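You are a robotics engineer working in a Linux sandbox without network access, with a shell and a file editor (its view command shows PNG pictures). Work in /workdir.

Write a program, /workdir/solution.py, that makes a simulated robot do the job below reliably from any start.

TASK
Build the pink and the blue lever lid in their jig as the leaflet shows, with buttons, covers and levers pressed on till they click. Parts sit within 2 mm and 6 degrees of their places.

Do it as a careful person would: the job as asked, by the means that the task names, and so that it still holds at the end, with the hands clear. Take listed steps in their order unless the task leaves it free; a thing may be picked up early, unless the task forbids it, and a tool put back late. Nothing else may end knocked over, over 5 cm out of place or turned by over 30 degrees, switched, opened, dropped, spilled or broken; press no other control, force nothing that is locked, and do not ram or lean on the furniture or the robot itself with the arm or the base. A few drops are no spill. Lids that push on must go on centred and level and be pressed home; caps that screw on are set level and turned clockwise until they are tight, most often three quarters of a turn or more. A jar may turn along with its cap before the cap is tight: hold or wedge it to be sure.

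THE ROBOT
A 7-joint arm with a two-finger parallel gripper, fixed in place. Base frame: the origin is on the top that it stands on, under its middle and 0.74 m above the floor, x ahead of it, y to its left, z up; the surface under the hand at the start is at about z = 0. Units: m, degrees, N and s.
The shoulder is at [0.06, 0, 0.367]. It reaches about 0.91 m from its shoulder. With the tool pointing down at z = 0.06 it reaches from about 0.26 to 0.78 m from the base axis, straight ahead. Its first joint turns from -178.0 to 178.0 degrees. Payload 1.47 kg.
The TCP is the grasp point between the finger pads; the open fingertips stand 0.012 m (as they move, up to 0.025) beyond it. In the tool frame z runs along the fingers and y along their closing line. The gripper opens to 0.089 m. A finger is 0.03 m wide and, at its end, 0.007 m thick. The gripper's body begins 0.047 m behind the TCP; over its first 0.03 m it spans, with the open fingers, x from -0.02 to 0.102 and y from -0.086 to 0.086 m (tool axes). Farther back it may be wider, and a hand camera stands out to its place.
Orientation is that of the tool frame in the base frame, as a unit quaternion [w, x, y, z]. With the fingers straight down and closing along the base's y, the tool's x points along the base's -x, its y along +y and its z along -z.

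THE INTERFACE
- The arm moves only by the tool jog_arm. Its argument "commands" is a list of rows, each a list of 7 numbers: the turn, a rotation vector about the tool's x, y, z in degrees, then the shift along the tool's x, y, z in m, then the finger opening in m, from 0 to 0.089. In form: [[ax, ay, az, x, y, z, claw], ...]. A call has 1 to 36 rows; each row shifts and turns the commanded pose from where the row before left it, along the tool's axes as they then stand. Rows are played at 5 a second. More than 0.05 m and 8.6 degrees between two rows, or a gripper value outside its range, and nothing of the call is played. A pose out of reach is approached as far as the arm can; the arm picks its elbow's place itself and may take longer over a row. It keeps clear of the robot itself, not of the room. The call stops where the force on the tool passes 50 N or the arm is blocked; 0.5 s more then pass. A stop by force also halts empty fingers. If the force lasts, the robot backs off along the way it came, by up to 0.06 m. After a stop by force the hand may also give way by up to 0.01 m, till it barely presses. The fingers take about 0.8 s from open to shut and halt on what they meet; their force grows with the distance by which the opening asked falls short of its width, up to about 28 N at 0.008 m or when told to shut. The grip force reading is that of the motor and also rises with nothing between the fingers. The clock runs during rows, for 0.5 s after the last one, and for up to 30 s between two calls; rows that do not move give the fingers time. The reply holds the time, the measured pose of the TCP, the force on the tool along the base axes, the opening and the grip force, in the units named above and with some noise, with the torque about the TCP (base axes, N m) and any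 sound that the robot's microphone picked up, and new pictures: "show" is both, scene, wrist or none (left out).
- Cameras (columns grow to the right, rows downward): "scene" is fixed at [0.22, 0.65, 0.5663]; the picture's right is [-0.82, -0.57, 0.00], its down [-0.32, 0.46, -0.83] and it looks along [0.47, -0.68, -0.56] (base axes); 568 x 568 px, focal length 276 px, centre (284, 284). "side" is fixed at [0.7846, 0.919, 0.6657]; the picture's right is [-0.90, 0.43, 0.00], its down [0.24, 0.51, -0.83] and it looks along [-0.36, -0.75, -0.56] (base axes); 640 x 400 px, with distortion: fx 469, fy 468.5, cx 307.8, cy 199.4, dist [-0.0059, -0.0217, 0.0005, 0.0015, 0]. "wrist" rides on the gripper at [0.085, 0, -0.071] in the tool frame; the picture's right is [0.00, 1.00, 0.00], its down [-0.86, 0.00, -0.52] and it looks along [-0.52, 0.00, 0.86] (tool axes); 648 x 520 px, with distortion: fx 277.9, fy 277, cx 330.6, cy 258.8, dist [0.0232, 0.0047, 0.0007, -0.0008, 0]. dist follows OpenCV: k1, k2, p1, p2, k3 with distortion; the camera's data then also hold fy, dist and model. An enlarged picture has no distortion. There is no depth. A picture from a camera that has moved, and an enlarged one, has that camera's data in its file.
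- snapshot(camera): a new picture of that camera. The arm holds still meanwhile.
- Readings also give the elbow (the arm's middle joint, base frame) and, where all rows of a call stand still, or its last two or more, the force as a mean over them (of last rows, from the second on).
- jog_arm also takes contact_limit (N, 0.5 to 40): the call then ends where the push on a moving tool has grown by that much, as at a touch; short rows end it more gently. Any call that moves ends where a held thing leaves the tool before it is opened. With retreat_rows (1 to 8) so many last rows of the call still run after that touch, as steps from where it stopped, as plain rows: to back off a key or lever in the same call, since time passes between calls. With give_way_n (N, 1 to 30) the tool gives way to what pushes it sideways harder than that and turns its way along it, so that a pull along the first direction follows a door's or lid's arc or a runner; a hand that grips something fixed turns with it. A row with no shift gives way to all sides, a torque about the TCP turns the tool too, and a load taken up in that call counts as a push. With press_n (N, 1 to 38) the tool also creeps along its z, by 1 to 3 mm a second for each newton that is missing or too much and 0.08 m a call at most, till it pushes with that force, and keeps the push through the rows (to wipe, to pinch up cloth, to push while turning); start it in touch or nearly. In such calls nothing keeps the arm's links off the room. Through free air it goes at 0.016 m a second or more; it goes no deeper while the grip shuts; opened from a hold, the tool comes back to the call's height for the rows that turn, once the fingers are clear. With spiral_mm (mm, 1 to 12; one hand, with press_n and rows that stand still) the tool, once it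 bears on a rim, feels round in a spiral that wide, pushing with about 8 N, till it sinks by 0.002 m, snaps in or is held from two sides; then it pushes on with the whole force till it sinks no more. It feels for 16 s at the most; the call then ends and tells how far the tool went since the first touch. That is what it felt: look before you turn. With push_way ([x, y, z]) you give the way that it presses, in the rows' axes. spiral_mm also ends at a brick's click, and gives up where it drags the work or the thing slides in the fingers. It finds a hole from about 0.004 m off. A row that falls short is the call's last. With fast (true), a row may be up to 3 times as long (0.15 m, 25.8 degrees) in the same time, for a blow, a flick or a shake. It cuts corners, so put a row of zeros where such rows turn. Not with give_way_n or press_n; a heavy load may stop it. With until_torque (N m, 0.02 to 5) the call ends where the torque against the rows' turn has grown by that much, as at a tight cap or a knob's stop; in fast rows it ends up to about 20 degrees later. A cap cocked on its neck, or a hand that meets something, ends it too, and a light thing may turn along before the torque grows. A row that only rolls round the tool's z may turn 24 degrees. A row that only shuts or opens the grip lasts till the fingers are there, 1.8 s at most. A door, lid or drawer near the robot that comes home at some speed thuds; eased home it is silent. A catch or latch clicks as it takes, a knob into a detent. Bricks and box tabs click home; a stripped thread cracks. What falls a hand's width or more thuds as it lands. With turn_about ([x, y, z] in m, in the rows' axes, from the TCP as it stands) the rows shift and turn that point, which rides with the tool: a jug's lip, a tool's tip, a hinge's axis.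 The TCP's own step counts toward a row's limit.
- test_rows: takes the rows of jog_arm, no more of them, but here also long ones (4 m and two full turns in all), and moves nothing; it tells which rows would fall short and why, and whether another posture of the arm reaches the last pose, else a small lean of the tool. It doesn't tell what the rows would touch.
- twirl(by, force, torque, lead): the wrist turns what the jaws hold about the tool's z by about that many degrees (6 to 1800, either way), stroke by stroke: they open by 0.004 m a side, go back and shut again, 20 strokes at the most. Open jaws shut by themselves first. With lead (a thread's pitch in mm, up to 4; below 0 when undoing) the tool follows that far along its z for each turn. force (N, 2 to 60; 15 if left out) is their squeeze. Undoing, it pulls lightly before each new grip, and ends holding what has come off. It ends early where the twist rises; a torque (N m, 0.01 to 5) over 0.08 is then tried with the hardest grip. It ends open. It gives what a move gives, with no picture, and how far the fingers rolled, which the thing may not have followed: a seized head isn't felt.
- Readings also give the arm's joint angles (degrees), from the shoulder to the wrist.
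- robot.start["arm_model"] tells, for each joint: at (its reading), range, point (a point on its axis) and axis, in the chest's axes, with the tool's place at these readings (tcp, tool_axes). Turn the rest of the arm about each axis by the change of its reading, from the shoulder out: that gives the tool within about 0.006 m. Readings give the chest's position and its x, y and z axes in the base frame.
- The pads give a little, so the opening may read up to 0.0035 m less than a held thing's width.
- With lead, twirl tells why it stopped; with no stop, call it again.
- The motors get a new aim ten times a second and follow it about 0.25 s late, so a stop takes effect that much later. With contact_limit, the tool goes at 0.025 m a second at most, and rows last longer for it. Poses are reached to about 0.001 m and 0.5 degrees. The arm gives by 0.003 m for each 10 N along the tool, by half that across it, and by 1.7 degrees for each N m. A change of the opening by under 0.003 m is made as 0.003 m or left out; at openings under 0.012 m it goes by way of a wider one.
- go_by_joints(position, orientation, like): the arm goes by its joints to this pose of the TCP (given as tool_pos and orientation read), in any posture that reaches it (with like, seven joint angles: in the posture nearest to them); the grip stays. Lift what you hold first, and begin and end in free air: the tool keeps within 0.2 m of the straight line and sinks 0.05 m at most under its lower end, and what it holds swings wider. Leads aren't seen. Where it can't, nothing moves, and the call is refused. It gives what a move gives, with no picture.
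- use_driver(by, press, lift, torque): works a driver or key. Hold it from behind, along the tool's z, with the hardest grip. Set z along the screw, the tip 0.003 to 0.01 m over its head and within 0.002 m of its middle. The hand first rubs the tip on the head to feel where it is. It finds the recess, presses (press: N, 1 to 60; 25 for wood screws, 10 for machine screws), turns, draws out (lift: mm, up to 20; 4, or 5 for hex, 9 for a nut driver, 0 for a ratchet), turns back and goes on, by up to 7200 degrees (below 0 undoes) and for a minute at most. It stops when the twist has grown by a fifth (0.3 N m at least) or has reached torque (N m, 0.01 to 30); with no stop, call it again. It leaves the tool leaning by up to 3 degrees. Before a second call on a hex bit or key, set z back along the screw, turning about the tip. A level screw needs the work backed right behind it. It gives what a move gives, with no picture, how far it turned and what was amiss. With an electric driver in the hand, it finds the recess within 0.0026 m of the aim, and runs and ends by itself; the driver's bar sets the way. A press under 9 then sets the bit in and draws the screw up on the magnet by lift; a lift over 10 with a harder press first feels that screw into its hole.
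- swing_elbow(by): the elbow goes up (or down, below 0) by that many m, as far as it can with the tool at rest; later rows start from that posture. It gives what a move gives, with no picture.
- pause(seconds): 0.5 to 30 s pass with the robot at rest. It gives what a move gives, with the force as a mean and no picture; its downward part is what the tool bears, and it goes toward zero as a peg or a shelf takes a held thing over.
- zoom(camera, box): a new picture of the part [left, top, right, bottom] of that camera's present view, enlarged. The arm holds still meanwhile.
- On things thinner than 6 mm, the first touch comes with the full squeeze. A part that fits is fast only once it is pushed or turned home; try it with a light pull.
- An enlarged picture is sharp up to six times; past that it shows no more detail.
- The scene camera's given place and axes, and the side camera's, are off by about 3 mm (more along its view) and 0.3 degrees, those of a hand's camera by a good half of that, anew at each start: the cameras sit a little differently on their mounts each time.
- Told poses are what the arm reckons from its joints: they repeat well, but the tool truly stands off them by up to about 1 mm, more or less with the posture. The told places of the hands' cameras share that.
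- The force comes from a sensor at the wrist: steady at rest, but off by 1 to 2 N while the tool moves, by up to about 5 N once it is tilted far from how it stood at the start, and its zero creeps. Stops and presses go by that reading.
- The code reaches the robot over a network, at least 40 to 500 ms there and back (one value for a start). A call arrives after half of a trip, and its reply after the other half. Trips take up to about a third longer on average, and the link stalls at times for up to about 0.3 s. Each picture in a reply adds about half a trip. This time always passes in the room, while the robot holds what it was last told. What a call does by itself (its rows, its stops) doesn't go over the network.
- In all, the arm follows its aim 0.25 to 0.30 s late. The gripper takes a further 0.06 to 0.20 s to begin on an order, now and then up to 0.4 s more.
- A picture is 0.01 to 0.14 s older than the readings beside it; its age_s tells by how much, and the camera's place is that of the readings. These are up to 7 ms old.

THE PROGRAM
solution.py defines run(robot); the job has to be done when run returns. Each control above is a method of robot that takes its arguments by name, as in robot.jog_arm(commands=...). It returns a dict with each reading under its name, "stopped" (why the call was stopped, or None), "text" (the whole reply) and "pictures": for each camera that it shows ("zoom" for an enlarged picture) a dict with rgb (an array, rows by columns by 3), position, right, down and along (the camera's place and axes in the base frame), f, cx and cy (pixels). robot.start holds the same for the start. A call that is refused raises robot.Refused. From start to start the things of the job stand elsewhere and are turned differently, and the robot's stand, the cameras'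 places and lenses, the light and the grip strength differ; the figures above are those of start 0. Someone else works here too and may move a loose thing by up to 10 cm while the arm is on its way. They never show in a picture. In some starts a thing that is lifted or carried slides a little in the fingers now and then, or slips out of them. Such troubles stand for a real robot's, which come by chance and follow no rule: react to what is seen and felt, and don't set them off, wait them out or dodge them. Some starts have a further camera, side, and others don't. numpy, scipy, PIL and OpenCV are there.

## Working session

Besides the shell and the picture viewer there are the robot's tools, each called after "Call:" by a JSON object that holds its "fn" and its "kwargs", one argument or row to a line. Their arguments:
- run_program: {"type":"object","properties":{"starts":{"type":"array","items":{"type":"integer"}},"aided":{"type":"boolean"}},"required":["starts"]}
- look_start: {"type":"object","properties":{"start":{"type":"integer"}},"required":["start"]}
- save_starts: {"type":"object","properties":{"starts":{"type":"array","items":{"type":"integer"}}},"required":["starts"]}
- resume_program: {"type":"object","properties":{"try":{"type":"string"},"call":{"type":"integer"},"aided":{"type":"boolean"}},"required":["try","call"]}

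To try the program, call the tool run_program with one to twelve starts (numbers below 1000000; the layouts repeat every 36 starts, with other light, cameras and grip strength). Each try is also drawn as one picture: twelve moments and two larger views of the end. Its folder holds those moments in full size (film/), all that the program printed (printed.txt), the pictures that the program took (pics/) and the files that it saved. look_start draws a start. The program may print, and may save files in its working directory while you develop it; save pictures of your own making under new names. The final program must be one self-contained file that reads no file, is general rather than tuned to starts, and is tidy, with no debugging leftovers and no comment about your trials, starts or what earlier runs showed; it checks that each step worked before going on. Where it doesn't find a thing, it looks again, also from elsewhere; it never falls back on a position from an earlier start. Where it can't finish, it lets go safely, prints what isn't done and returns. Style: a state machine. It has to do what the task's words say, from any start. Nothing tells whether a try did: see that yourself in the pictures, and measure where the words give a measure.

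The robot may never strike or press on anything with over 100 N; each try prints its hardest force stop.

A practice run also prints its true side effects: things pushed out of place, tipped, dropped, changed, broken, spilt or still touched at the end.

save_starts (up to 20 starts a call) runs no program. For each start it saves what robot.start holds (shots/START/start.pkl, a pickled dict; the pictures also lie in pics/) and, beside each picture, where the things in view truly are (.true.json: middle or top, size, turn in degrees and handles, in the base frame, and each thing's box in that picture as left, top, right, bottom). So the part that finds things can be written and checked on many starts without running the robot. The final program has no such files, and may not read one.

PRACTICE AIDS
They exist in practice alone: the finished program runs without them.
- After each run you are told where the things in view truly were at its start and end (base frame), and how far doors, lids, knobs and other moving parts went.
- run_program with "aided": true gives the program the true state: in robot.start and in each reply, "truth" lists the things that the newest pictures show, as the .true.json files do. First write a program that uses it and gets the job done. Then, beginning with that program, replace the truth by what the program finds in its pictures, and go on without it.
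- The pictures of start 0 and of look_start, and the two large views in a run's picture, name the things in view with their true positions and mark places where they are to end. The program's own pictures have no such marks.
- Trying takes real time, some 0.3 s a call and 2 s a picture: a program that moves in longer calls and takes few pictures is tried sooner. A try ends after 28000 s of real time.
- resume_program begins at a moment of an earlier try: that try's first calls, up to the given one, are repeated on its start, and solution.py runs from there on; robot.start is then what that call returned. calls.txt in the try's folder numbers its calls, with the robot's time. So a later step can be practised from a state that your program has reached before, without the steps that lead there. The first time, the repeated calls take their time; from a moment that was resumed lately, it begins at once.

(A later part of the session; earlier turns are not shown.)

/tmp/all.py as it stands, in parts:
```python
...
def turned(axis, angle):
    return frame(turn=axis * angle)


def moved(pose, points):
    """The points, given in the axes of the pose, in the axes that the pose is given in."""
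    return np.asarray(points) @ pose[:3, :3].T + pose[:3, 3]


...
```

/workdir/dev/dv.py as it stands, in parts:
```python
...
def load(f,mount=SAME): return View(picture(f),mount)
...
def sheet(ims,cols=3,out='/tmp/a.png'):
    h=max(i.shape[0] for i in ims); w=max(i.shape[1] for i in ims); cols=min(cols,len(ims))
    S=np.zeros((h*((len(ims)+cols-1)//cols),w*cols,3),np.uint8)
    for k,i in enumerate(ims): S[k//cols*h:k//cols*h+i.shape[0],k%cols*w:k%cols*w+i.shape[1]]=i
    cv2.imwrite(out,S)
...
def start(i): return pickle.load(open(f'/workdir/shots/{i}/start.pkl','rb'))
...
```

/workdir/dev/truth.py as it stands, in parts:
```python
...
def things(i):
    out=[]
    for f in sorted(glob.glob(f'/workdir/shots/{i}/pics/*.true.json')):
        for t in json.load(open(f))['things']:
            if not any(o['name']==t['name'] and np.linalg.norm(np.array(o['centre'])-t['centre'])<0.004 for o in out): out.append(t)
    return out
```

```bash
cd /workdir; cat dev/src/c_vision.py dev/src/d_arm.py dev/dv.py
```

```text
# ---------------------------------------------------------------- pictures

class View:
    """A picture without distortion, with its camera. The mount corrects the camera's told pose."""

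    def __init__(self, picture, mount=SAME, screens=()):
        self.rgb = np.ascontiguousarray(picture["rgb"], np.uint8)
        self.size = np.array(self.rgb.shape[1::-1])
        self.focal = picture["f"]
        self.centre = np.array([picture["cx"], picture["cy"]]) - 0.5
        axes = np.column_stack([picture["right"], picture["down"], picture["along"]])
        self.told = frame(np.array(picture["position"]) * 1000, Rotation.from_matrix(axes).as_rotvec(degrees=True))
        self.pose = self.told @ mount
        self.screens = list(screens)

    @property
    def eye(self):
        return place_of(self.pose)

    def project(self, points):
        local = (np.asarray(points) - self.eye) @ self.pose[:3, :3]
        return self.centre + self.focal * local[..., :2] / np.maximum(local[..., 2:], 1)

    def on_level(self, pixels, height):
        """Where the rays through the pixels meet a level plane."""
        flat = (np.asarray(pixels) - self.centre) / self.focal
        rays = np.concatenate([flat, np.ones_like(flat[..., :1])], -1) @ self.pose[:3, :3].T
        return self.eye + rays * (height - self.eye[2]) / np.minimum(rays[..., 2:], -0.05)

    def scale(self, points):
        """Pixels to the millimetre at the points."""
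        return self.focal / np.maximum((np.asarray(points) - self.eye) @ self.pose[:3, 2], 1)

    def shows(self, points, screens=()):
        """Which points lie in the picture and behind none of the screens, pairs of shape and pose."""
        pixels = self.project(points)
        shown = ((pixels > 3) & (pixels < self.size - 4)).all(-1)
        for shape, pose in [*self.screens, *screens]:
            back = inverse(pose)
            shown[shown] = ~shape.hides(moved(back, points[shown]), moved(back, self.eye))
        return shown

    @cached_property
    def slopes(self):
        """The colours' slopes along the rows and along the columns, in units of the picture's grain."""
        smooth = cv2.GaussianBlur(self.rgb.astype(np.float32), (0, 0), 1.0)
        across, down = (cv2.Sobel(smooth, -1, *order, scale=1 / 8) for order in ((1, 0), (0, 1)))
        grain = 1.0 + 1.5 * np.median(norm(across[::4, ::4], axis=-1))
        return across / grain, down / grain

    def edges_near(self, pixels, normals, reach):
        """Offsets and weights of the four clearest edges that cross each pixel's normal within reach."""
        steps = np.arange(-np.ceil(reach) - 1, np.ceil(reach) + 1.1, 0.7)
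        spots = (pixels[:, None] + normals[:, None] * steps[:, None]).astype(np.float32)
        across, down = (cv2.remap(slope, spots, None, cv2.INTER_LINEAR) for slope in self.slopes)
        nx, ny = normals.astype(np.float32).T[:, :, None, None]
        strength = norm(across * nx + down * ny, axis=-1)
        aligned = np.maximum(strength - 1.2 * norm(down * nx - across * ny, axis=-1), 0)[:, 1:-1]
        before, here, after = strength[:, :-2], strength[:, 1:-1], strength[:, 2:]
        weights = ((here > before) & (here >= after)) * aligned ** 2 / (aligned ** 2 + 1 + 2 * aligned)
        offsets = steps[1:-1] + 0.35 * (before - after) / np.minimum(before - 2 * here + after, -1e-6)
        best = np.argsort(-weights, axis=1)[:, :4]
        return np.take_along_axis(offsets, best, 1).clip(-999, 999), np.take_along_axis(weights, best, 1)


Fit = namedtuple("Fit", "pose support seen")


def sight_lines(view, shape, pose, screens):
    """The shape's visible edge points and, for each, the normal in the picture."""
    lines = shape.lines(moved(inverse(pose), view.eye))
    points, tangents = moved(pose, lines[:, :3]), lines[:, 3:] @ pose[:3, :3].T
    along = view.project(points + 0.1 * tangents) - view.project(points)
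    keep = view.shows(points, [(shape, pose), *screens]) & (norm(along, axis=1) > 0.03 * view.scale(points))
    return points[keep], unit(along[keep]) @ [[0, 1], [-1, 0]]


def fit(shape, pose, views, spread, screens=(), axes=SAME, pivot=None, mount_spread=(0,) * 6):
    """Moves a shape till its edges lie on those in the views.

    The spread says how far off the pose may be: three shifts along the axes, and three turns about
    them through the pivot. With a mount_spread the views' common camera mount is corrected as well.
    The support is the share of the visible edges that were found.
    """
    spreads = np.array([*spread, *mount_spread], float)
    free = spreads > 0
    pivot = shape.middle if pivot is None else pivot
    basis = axes[:3, :3]
    total = np.zeros(free.sum())
    random = np.random.default_rng(0)
    support = seen = 0
    for scatter, starts in ((1, 60), (0.4, 20), (0.1, 1), (0.03, 1)):
        origin = moved(pose, pivot)
        gathered = []
        for view in views:
            points, normals = sight_lines(view, shape, pose, screens)
            if len(points) < 5:
                continue
            pixels, scale = view.project(points), view.scale(points)
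            slant = -((pixels - view.centre) * normals).sum(1) / view.focal
            pull = np.c_[normals, slant] @ view.pose[:3, :3].T
            effect = np.c_[pull @ basis, np.radians(np.cross(points - origin, pull)) @ basis,
                           -pull @ view.pose[:3, :3], -np.radians(np.cross(points - view.eye, pull)) @ view.pose[:3, :3]]
            effect = effect[:, free] * spreads[free]
            blur = max(0.2, 0.8 / np.median(scale))
            reach = 2.2 * scatter * np.percentile(norm(effect, axis=1), 90) + 4 * blur
            offsets, weights = view.edges_near(pixels, normals, reach * np.median(scale))
            gathered.append((effect, offsets / scale[:, None], weights, np.full(len(points), blur)))
        if not gathered:
            return Fit(pose, 0, 0)
        effect, offsets, weights, blur = (np.concatenate(column) for column in zip(*gathered))
        tries = scatter * random.normal(size=(starts, len(total))) * (np.arange(starts) > 0)[:, None]
        step, support = settle(effect, offsets, weights, blur, tries, total, scatter)
        seen = len(effect) * shape.step
        total += step
        change = np.zeros(12)
        change[free] = step * spreads[free]
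        pose = frame(origin + basis @ change[:3], basis @ change[3:6]) @ frame(-origin) @ pose
        for view in views:
            view.pose = view.pose @ frame(change[6:9], change[9:])
    return Fit(pose, support, seen)


def settle(effect, offsets, weights, blur, tries, total, scatter):
    """Lets each try slide onto the nearest edges; gives the best one and its support."""
    count = effect.shape[1]
    worth = min(0.25, 60 / len(effect))
    products = (effect[:, :, None] * effect[:, None]).reshape(len(effect), -1)
    wide = 0.4 * scatter * np.percentile(norm(effect, axis=1), 75)
    for share in (1, 0.7, 0.5, 0.3, 0.15, 0, 0, 0):
        width = blur + share * wide
        misses = offsets - (tries @ effect.T)[..., None]
        pulls = weights * np.exp(-0.5 * (misses / width[:, None]) ** 2)
        held = pulls.sum(-1)
        trust = worth * np.minimum(held, 1) / width ** 2
        miss = (pulls * misses).sum(-1) / (held + 1e-9)
        stiffness = (trust @ products).reshape(-1, count, count) + np.eye(count)
        tries = tries + np.linalg.solve(stiffness, ((trust * miss) @ effect - total - tries)[..., None])[..., 0]
    found = pulls.max(-1)
    best = np.argmax(worth * found.sum(1) - 0.25 * ((total + tries) ** 2).sum(1))
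    return tries[best], found[best].mean()


# --------------------------------------------------------------------- arm

PIVOT = 60 * X
OPEN = 89


def polar(pose):
    """A hand pose as azimuth, radius, height, two leans and spin; at no spin the camera is outermost."""
    offset = place_of(pose) - PIVOT
    local = turned(Z, -heading_of(offset)) @ pose
    lean = swing(-Z, local[:3, 2])
    spin = heading_of((frame(turn=-lean) @ local)[:3, 0])
    return np.array([heading_of(offset), norm(offset[:2]), offset[2], lean[0], lean[1], spin])


def from_polar(azimuth, radius, height, roll, pitch, spin):
    return (frame(PIVOT + compass(azimuth) * radius + Z * height, Z * azimuth) @ frame(turn=(roll, pitch, 0))
            @ turned(Z, spin) @ turned(X, 180))


def sweep(start, goal, step=36):
    """The poses of an arc round the robot, close enough together for rows of a move."""
    first, last = polar(start), polar(goal)
    change = last - first
    length = norm([np.radians(change[0]) * max(first[1], last[1]), change[1], change[2]])
    angle = abs(change[0] + change[5]) + norm(change[3:5]) + abs(change[0]) * np.radians(norm(last[3:5]) + norm(change[3:5]))
    count = int(max(1, np.ceil(length / step), np.ceil(angle / 8)))
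    return [from_polar(*first + change * (k + 1) / count) for k in range(count)]


def line(start, goal, step=36):
    """The poses of a straight move."""
    change = inverse(start) @ goal
    shift, turn = place_of(change), turn_of(change)
    count = int(max(1, np.ceil(norm(shift) / step), np.ceil(norm(turn) / 8)))
    return [start @ frame(shift * (k + 1) / count, turn * (k + 1) / count) for k in range(count)]


def raised(pose, by):
    return frame(Z * by) @ pose


class Chain:
    """The arm's joints, from the model that the robot gives of itself."""

    def __init__(self, start, tool):
        model, chest = start["arm_model"], np.array(start["chest axes"])
        self.zero, self.tool = np.array(model["at"]), tool
        self.low, self.high = np.array(model["range"]).T + [[6], [-6]]
        self.low[3] = 36  # short of the stretched elbow
        self.points = (np.array(model["point"]) @ chest + start["chest position"]) * 1000
        self.axes = unit(np.array(model["axis"]) @ chest)

    def forward(self, joints):
        """The tool's pose, and each joint's place and axis."""
        pose, points, axes = SAME, [], []
        for point, axis, angle in zip(self.points, self.axes, joints - self.zero):
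            points.append(moved(pose, point))
            axes.append(pose[:3, :3] @ axis)
            step = turned(axis, angle)
            step[:3, 3] = point - step[:3, :3] @ point
            pose = pose @ step
        return pose @ self.tool, np.array(points), np.array(axes)

    def solve(self, goal, joints, rounds=6, ease=np.ones(7)):
        """The posture near this one that reaches the goal within the joints' ranges, or None."""
        for _ in range(rounds):
            pose, points, axes = self.forward(joints)
            twist = cv2.Rodrigues(goal[:3, :3] @ pose[:3, :3].T)[0].ravel()
            error = np.r_[place_of(goal) - place_of(pose), 200 * twist]
            if norm(error) < 0.5:
                return joints if (joints > self.low).all() and (joints < self.high).all() else None
            effect = np.c_[np.cross(axes, place_of(pose) - points), 200 * axes].T * ease
            step = ease * np.degrees(effect.T @ np.linalg.solve(effect @ effect.T + 30 * np.eye(6), error))
            joints = joints + step / max(1, abs(step).max() / 20)
        return None

    def plain(self, goal):
        """The posture for a goal that keeps the elbow upright, or None."""
        azimuth, radius, *_, spin = polar(goal)
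        guess = np.array([azimuth, radius / 10 - 15, 0, 200 - radius / 5, 0, radius / 12, -spin])
        return self.solve(goal, guess, 25, np.array([1, 1, 0.3, 1, 1, 1, 1]))

    def balls(self, joints):
        """Rows of (x, y, z, radius) that cover the forearm and the wrist."""
        tool, points, _ = self.forward(joints)
        links = ((points[3], points[5], 66), (points[5], points[6], 58), (points[6], moved(tool, -160 * Z), 50))
        return np.vstack([np.c_[np.linspace(a, b, 6), np.full(6, radius)] for a, b, radius in links])


class Arm:
    """The robot's controls in millimetres. The aim is the pose that the robot was last told."""

    def __init__(self, robot):
        self.robot = robot
        self.clicks = 0
        self.read(robot.start)
        self.aim, self.claw = self.pose, min(self.gap, OPEN)
        self.chain = Chain(robot.start, self.pose)

    def read(self, reply):
        turn = Rotation.from_quat(np.roll(reply["orientation"], -1)).as_rotvec(degrees=True)
        self.pose = frame(np.array(reply["tool_pos"]) * 1000, turn)
        self.joints = np.array(reply["joint angles"], float)
        self.gap = reply["finger_gap"] * 1000
        self.force = np.array(reply.get("mean force", reply["wrist_force"]), float)
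        self.stopped = reply["stopped"]
        self.clicks += any(sound in str(reply.get("heard", "")) for sound in ("snap", "click"))
        trace(self, reply)  #dbg

    def play(self, poses, claw=None, **options):
        """Goes through the poses; False if the robot stopped on the way."""
        self.claw = self.claw if claw is None else claw
        for first in range(0, len(poses), 36):
            path = [self.aim, *poses[first:first + 36]]
            steps = [inverse(a) @ b for a, b in zip(path, path[1:])]
            rows = [[*turn_of(step).tolist(), *(place_of(step) / 1000).tolist(), self.claw / 1000] for step in steps]
            self.read(self.robot.jog_arm(commands=rows, **options))
            self.aim = path[-1]
            if self.stopped:
                self.aim = self.pose.copy()
                if "contact_limit" in options:
                    way = unit(place_of(path[-1]) - place_of(path[0]))
                    self.aim = frame(way * (way @ (place_of(self.pose) - place_of(path[0])))) @ path[0]
                return False
        return True

    def go(self, goal, step=36, **options):
        """A straight move through free air, after which aim and pose have to agree."""
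        arrived = self.play(line(self.aim, goal, step), **options)
        self.trim()
        return arrived

    def trim(self):
        """Draws the aim toward the pose, so that small errors in keeping track of it die away."""
        error = inverse(self.aim) @ self.pose
        share = 1 if norm(place_of(error)) > 2.5 else 0.12
        self.aim = self.aim @ frame(share * place_of(error), share * turn_of(error))

    def feel(self, goal, limit, step=3):
        """A slow straight move that ends at a touch; True if it touched."""
        return not self.play(line(self.aim, goal, step), contact_limit=limit)

    def grip(self, claw):
        self.play([self.aim], claw)

    def rest(self):
        self.read(self.robot.pause(seconds=0.5))

    def take_posture(self, goal, joints):
        turn = np.roll(Rotation.from_matrix(goal[:3, :3]).as_quat(), 1)
        self.read(self.robot.go_by_joints(position=(place_of(goal) / 1000).tolist(), orientation=turn.tolist(),
                                          like=joints.tolist()))
        self.aim = self.pose if self.stopped else goal


import json,glob,sys,pickle,time,os
_src=''.join(open(f).read() for f in sorted(glob.glob('/workdir/dev/src/*.py')))
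exec(compile(_src,'/tmp/all.py','exec')); open('/tmp/all.py','w').write(_src)
np.set_printoptions(precision=2,suppress=True,linewidth=200)
def picture(f):
    j=json.load(open(f.replace('.png','.json'))); j['rgb']=cv2.imread(f)[...,::-1].copy()
    if 'dist' in j and np.any(j['dist']):
        K=np.array([[j['f'],0,j['cx']-.5],[0,j['fy'],j['cy']-.5],[0,0,1]]); K2=K.copy(); K2[1,1]=j['f']
        j['rgb']=cv2.undistort(j['rgb'],K,np.array(j['dist']),None,K2)
    return j
def load(f,mount=SAME): return View(picture(f),mount)
def overlay(view,items,sc=1.0,text=None,col=(0,255,0)):
    im=cv2.resize(view.rgb[...,::-1],None,fx=sc,fy=sc,interpolation=cv2.INTER_AREA if sc<1 else cv2.INTER_CUBIC).copy()
    for k,(shape,pose) in enumerate(items):
        P,n=sight_lines(view,shape,pose,[it for j,it in enumerate(items) if j!=k])
        for u in view.project(P): cv2.circle(im,tuple(int(a) for a in ((u+.5)*sc-.5)*16),13,col,-1,cv2.LINE_AA,4)
    if text: cv2.putText(im,str(text),(3,14),0,.5,(0,255,255),1,cv2.LINE_AA)
    return im
def sheet(ims,cols=3,out='/tmp/a.png'):
    h=max(i.shape[0] for i in ims); w=max(i.shape[1] for i in ims); cols=min(cols,len(ims))
    S=np.zeros((h*((len(ims)+cols-1)//cols),w*cols,3),np.uint8)
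    for k,i in enumerate(ims): S[k//cols*h:k//cols*h+i.shape[0],k%cols*w:k%cols*w+i.shape[1]]=i
    cv2.imwrite(out,S)
def show(T): return np.r_[place_of(T),turn_of(T)].round(2)
CAM=np.eye(4); CAM[:3,:3]=Rotation.from_matrix(np.array([[0,1,0],[-0.8563,0,-0.5165],[-0.5165,0,0.8563]]).T).as_matrix(); CAM[:3,3]=(85,0,-71)
def hand_of(v): return v.told@inverse(CAM)
def trace(*a): pass
def start(i): return pickle.load(open(f'/workdir/shots/{i}/start.pkl','rb'))
class Dummy:
    class Refused(Exception): pass
    def __init__(s,i): s.start=start(i)
```

```bash
cd /workdir; cat dev/truth.py dev/mont.py dev/tune.py; ls runs runs/*|head -120; python3 - <<'E'
import pickle
s=pickle.load(open('shots/0/start.pkl','rb'))
for k,v in s.items():
    if k=='pictures':
        for c,p in v.items(): print(c,{a:(b if a!='rgb' else b.shape) for a,b in p.items()})
    else: print(k,str(v)[:900])
E
```

```text
import json,glob,numpy as np
def things(i):
    out=[]
    for f in sorted(glob.glob(f'/workdir/shots/{i}/pics/*.true.json')):
        for t in json.load(open(f))['things']:
            if not any(o['name']==t['name'] and np.linalg.norm(np.array(o['centre'])-t['centre'])<0.004 for o in out): out.append(t)
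    return out
import sys
from PIL import Image, ImageDraw
def mont(files,cols=3,w=None,out='/tmp/a.png',lab=True):
    ims=[Image.open(f).convert('RGB') for f in files]
    w=w or max(i.width for i in ims)
    ims=[i.resize((w,int(i.height*w/i.width)),Image.LANCZOS) for i in ims]
    h=max(i.height for i in ims)
    W=Image.new('RGB',(w*min(cols,len(ims)),h*((len(ims)+cols-1)//cols)))
    for k,(m,f) in enumerate(zip(ims,files)):
        if lab: ImageDraw.Draw(m).text((3,3),'/'.join(f.split('/')[-3::2]),fill=(255,255,0))
        W.paste(m,((k%cols)*w,(k//cols)*h))
    W.save(out)
if __name__=='__main__': mont(sys.argv[3:],int(sys.argv[1]),int(sys.argv[2]))
from dv import *
def score(shape,pose,views,screens=(),blur=.25):
    s=n=0
    for v in views:
        P,N=sight_lines(v,shape,pose,screens); sc=v.scale(P); o,w=v.edges_near(v.project(P),N,4*blur*np.median(sc))
        s+=(w*np.exp(-.5*(o/sc[:,None]/blur)**2)).max(1).sum(); n+=len(P)
    return s/n
def tune(build,d,sets,spread,rounds=3,steps=(.6,.3,.15)):
    d=dict(d); sets=[list(s) for s in sets]
    for st in steps:
        for s in sets: s[0]=fit(build(**d),s[0],s[1],spread).pose
        for k in d:
            c=[d[k]+st*i for i in (-2,-1,0,1,2)]
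            d[k]=round(c[np.argmax([sum(score(build(**{**d,k:x}),p,v,blur=max(.2,st*.7)) for p,v in sets)-1e-4*abs(x-d[k]) for x in c])],2)
        print({k:float(v) for k,v in d.items()},[round(score(build(**d),p,v),3) for p,v in sets])
    return d,sets
runs:
002_start0
003_start0
004_start0
005_start0
006_start0
007_start0
008_start0
009_start0
010_start2
011_start0
012_start0
013_start0
014_start0

runs/002_start0:
calls.txt
film
film.png
pics
printed.txt
solution.py

runs/003_start0:
calls.txt
film
film.png
pics
printed.txt
solution.py

runs/004_start0:
calls.txt
film
film.png
out.pkl
pics
printed.txt
solution.py

runs/005_start0:
calls.txt
film
film.png
pics
printed.txt
solution.py

runs/006_start0:
calls.txt
film
film.png
pics
printed.txt
solution.py

runs/007_start0:
calls.txt
film
film.png
pics
printed.txt
solution.py

runs/008_start0:
calls.txt
film
film.png
pics
printed.txt
solution.py

runs/009_start0:
calls.txt
film
film.png
pics
printed.txt
solution.py

runs/010_start2:
calls.txt
film
film.png
out.pkl
pics
printed.txt
solution.py

runs/011_start0:
calls.txt
film
film.png
pics
printed.txt
solution.py

runs/012_start0:
calls.txt
film
film.png
pics
printed.txt
solution.py

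runs/013_start0:
calls.txt
film
film.png
pics
printed.txt
solution.py

runs/014_start0:
calls.txt
film
film.png
pics
printed.txt
solution.py
stopped None
text time: 0.0
tool_pos: [0.4427, -0.1294, 0.3453]
orientation: [0.0, 0.0, 1.0, 0.0]
wrist_force: [0.0, 0.0, 0.0]
ft_torque: [0.0, 0.0, 0.0]
finger_gap: 0.0888
gripper_force: 0.1
joint angles: [-48.7, -15.0, 27.6, 127.7, 7.6, 65.9, 155.0]
elbow: [0.0579, 0.039, 0.6619]
chest position: [0.0001, -0.0001, 0.3669]
chest axes: [[1.0, -0.0002, 0.0], [0.0002, 1.0, 0.0], [0.0, 0.0, 1.0]]
time 0.0
tool_pos [0.4427, -0.1294, 0.3453]
orientation [0.0, 0.0, 1.0, 0.0]
wrist_force [0.0, 0.0, 0.0]
ft_torque [0.0, 0.0, 0.0]
finger_gap 0.0888
gripper_force 0.1
joint angles [-48.7, -15.0, 27.6, 127.7, 7.6, 65.9, 155.0]
elbow [0.0579, 0.039, 0.6619]
chest position [0.0001, -0.0001, 0.3669]
chest axes [[1.0, -0.0002, 0.0], [0.0002, 1.0, 0.0], [0.0, 0.0, 1.0]]
scene {'position': array([0.22  , 0.65  , 0.5663]), 'right': array([-0.8212, -0.5706,  0.    ]), 'down': array([-0.3215,  0.4627, -0.8261]), 'along': array([ 0.4714, -0.6784, -0.5635]), 'f': 276.5, 'cx': 284.0, 'cy': 284.0, 'age_s': 0.103, 'rgb': (568, 568, 3)}
wrist {'position': array([ 0.3589, -0.1288,  0.4156]), 'right': array([-5.e-04,  1.e+00, -1.e-04]), 'down': array([8.559e-01, 5.000e-04, 5.171e-01]), 'along': array([ 5.171e-01,  2.000e-04, -8.559e-01]), 'f': 277.9, 'cx': 330.6, 'cy': 258.8, 'fy': 277.0, 'dist': array([ 0.0232,  0.0047,  0.0007, -0.0008,  0.    ]), 'model': 'radial', 'age_s': 0.025, 'rgb': (520, 648, 3)}
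side {'position': array([0.7846, 0.919 , 0.6657]), 'right': array([-0.9028,  0.4301,  0.    ]), 'down': array([ 0.2408,  0.5055, -0.8285]), 'along': array([-0.3563, -0.748 , -0.5599]), 'f': 469.0, 'cx': 307.8, 'cy': 199.4, 'fy': 468.5, 'dist': array([-0.0059, -0.0217,  0.0005,  0.0015,  0.    ]), 'model': 'radial', 'age_s': 0.074, 'rgb': (400, 640, 3)}
arm_model {'at': [-48.75, -15.0, 27.63, 127.69, 7.59, 65.85, 154.96], 'range': [[-175.0, 175.0], [-116.0, 118.0], [-175.0, 175.0], [-3.0, 181.0], [-175.0, 175.0], [-95.0, 178.0], [-175.0, 175.0]], 'point': [[0.06, 0.0, 0.0], [0.06, 0.0, 0.0], [0.01, 0.057, 0.2831], [0.0579, 0.0393, 0.2951], [0.3739, -0.097, 0.2251], [0.3739, -0.097, 0.2251], [0.4428, -0.1292, 0.128]], 'axis': [[0.0, 0.0, 1.0], [0.7518, 0.6594, 0.0], [-0.1706, 0.1945, 0.9659], [0.3707, 0.921, -0.12], [0.8267, -0.3861, -0.4092], [0.4234, 0.9059, 0.0006], [0.0002, 0.0006, -1.0]], 'slides': [False, False, False, False, False, False, False], 'tcp': [0.4428, -0.1291, -0.0218], 'tool_axes': [[-1.0, 0.0001, -0.0002], [0.0001, 1.0, 0.0006], [0.0002, 0.0006, -1.0]]}
```

```bash
cd /workdir; python3 dev/mont.py 4 480 shots/{0,1,2,3,4,5,6,7,8,9,10,11}/pics/000_scene.png; cat shots/0/pics/000_scene.true.json | head -c 2500
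```

```text
{"time_s": 0.0, "things": [{"name": "lid valve", "centre": [0.65, 0.378, 0.023], "size": [0.035, 0.035, 0.046], "yaw": -139.0, "tilt": 0, "foot_top_z": [0.0, 0.046], "box": [201, 348, 215, 366]}, {"name": "valve seal", "centre": [0.38, 0.101, 0.006], "size": [0.034, 0.034, 0.011], "yaw": 64.0, "tilt": 0, "foot_top_z": [0.0, 0.011], "box": [344, 335, 357, 344]}, {"name": "lid stopper", "centre": [0.519, 0.257, 0.012], "size": [0.051, 0.051, 0.024], "yaw": 29.0, "tilt": 0, "foot_top_z": [0.0, 0.024], "box": [267, 340, 287, 361]}, {"name": "valve spring", "centre": [0.729, 0.387, 0.008], "size": [0.013, 0.012, 0.016], "yaw": 50.0, "tilt": 0, "foot_top_z": [0.0, 0.017]}, {"name": "lid valve", "centre": [0.511, 0.139, 0.023], "size": [0.035, 0.035, 0.046], "yaw": -179.0, "tilt": 0, "foot_top_z": [0.0, 0.046], "box": [297, 316, 309, 333]}, {"name": "valve seal", "centre": [0.432, 0.152, 0.006], "size": [0.034, 0.034, 0.011], "yaw": -2.0, "tilt": 0, "foot_top_z": [0.0, 0.011], "box": [319, 338, 331, 348]}, {"name": "lid stopper", "centre": [0.333, -0.265, 0.012], "size": [0.051, 0.051, 0.024], "yaw": -71.0, "tilt": 0, "foot_top_z": [0.0, 0.024], "box": [397, 275, 413, 288]}, {"name": "valve spring", "centre": [0.289, 0.047, 0.008], "size": [0.013, 0.012, 0.016], "yaw": -4.0, "tilt": 0, "foot_top_z": [0.0, 0.017]}, {"name": "valve button", "centre": [0.484, 0.306, 0.006], "size": [0.014, 0.014, 0.011], "yaw": 60.0, "tilt": 0, "foot_top_z": [0.0, 0.011], "box": [274, 367, 280, 375]}, {"name": "lid cover", "centre": [0.762, 0.223, 0.014], "size": [0.064, 0.06, 0.027], "yaw": -172.0, "tilt": 0, "foot_top_z": [0.0, 0.027], "box": [209, 300, 230, 318]}, {"name": "lid lever", "centre": [0.555, 0.38, 0.005], "size": [0.066, 0.018, 0.014], "yaw": -49.0, "tilt": 5, "foot_top_z":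 [-0.005, 0.015], "box": [230, 366, 238, 391]}, {"name": "valve button", "centre": [0.439, 0.02, 0.006], "size": [0.014, 0.014, 0.011], "yaw": -149.0, "tilt": 0, "foot_top_z": [0.0, 0.011]}, {"name": "lid cover", "centre": [0.323, -0.031, 0.014], "size": [0.064, 0.06, 0.027], "yaw": 142.0, "tilt": 0, "foot_top_z": [0.0, 0.027], "box": [375, 308, 398, 328]}, {"name": "lid lever", "centre": [0.466, 0.062, 0.005], "size": [0.066, 0.018, 0.014], "yaw": -44.0, "tilt": 5, "foot_top_z": [-0.005, 0.015], "box": [323, 311, 335, 328]}, {"name": "leaflet", "centre": [0.593, -0.013, 0.133], "size": [0.42, 0.193, 0.265], "yaw": -135.0, "tilt": 0, "foot_top_z": [0.0, 0.265], "box": [236, 209, 376, 319]}]}
```

View /tmp/a.png

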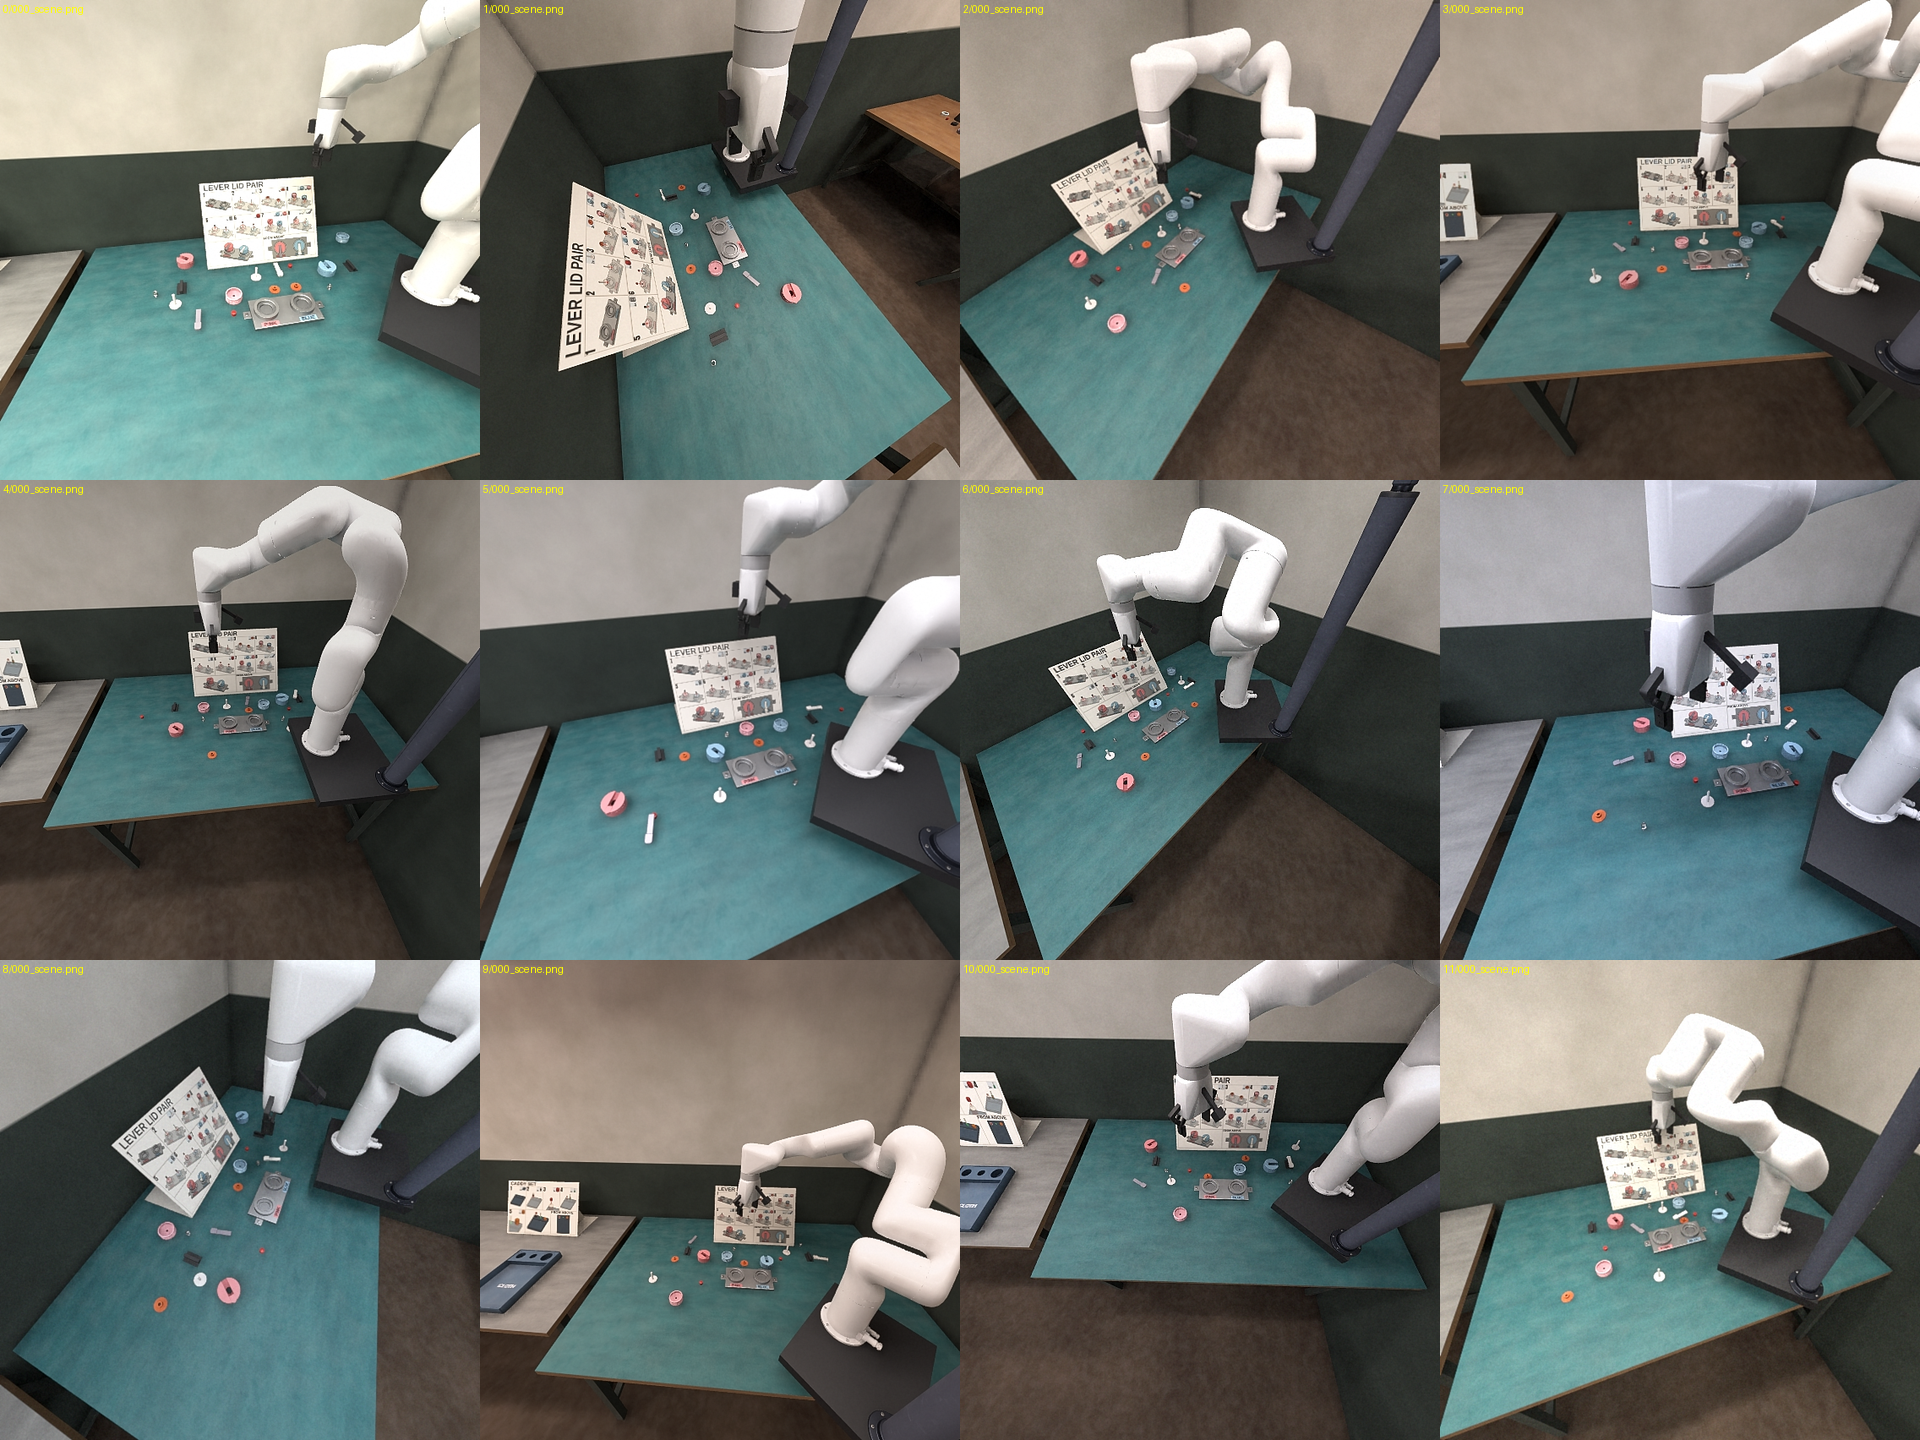

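```bash
cd /workdir/dev; cat > plan.py <<'E'
from dv import *
from truth import things
ims=[]
for i in range(18):
    im=np.full((480,480,3),255,np.uint8)
    def px(p): return (int(240-p[1]*.36),int(360-p[0]*.36))
    for r in (210,710): cv2.circle(im,px((60,0)),int(r*.36),(200,200,200),1)
    cv2.rectangle(im,px((145,205)),px((-145,-130)),(0,0,0),1)
    for t in things(i):
        c=np.array(t['centre'])*1000; s=np.array(t['size'])*1000
        R=turned(Z,t['yaw'])
        P=[c+moved(R,(a*s[0]/2,b*s[1]/2,0)) for a,b in((1,1),(1,-1),(-1,-1),(-1,1))]
        col={'lid valve':(0,150,0),'valve seal':(0,120,255),'lid stopper':(255,0,255),'valve spring':(0,0,0),'valve button':(0,0,255),'lid cover':(255,0,0),'lid lever':(150,150,0)}.get(t['name'],(100,100,100))
        cv2.polylines(im,[np.array([px(p) for p in P])],True,col,1)
    cv2.putText(im,str(i),(3,20),0,.7,(0,0,0),2)
    ims.append(im[:440])
sheet(ims,6)
E
python3 plan.py
```

```text
(no output)
```

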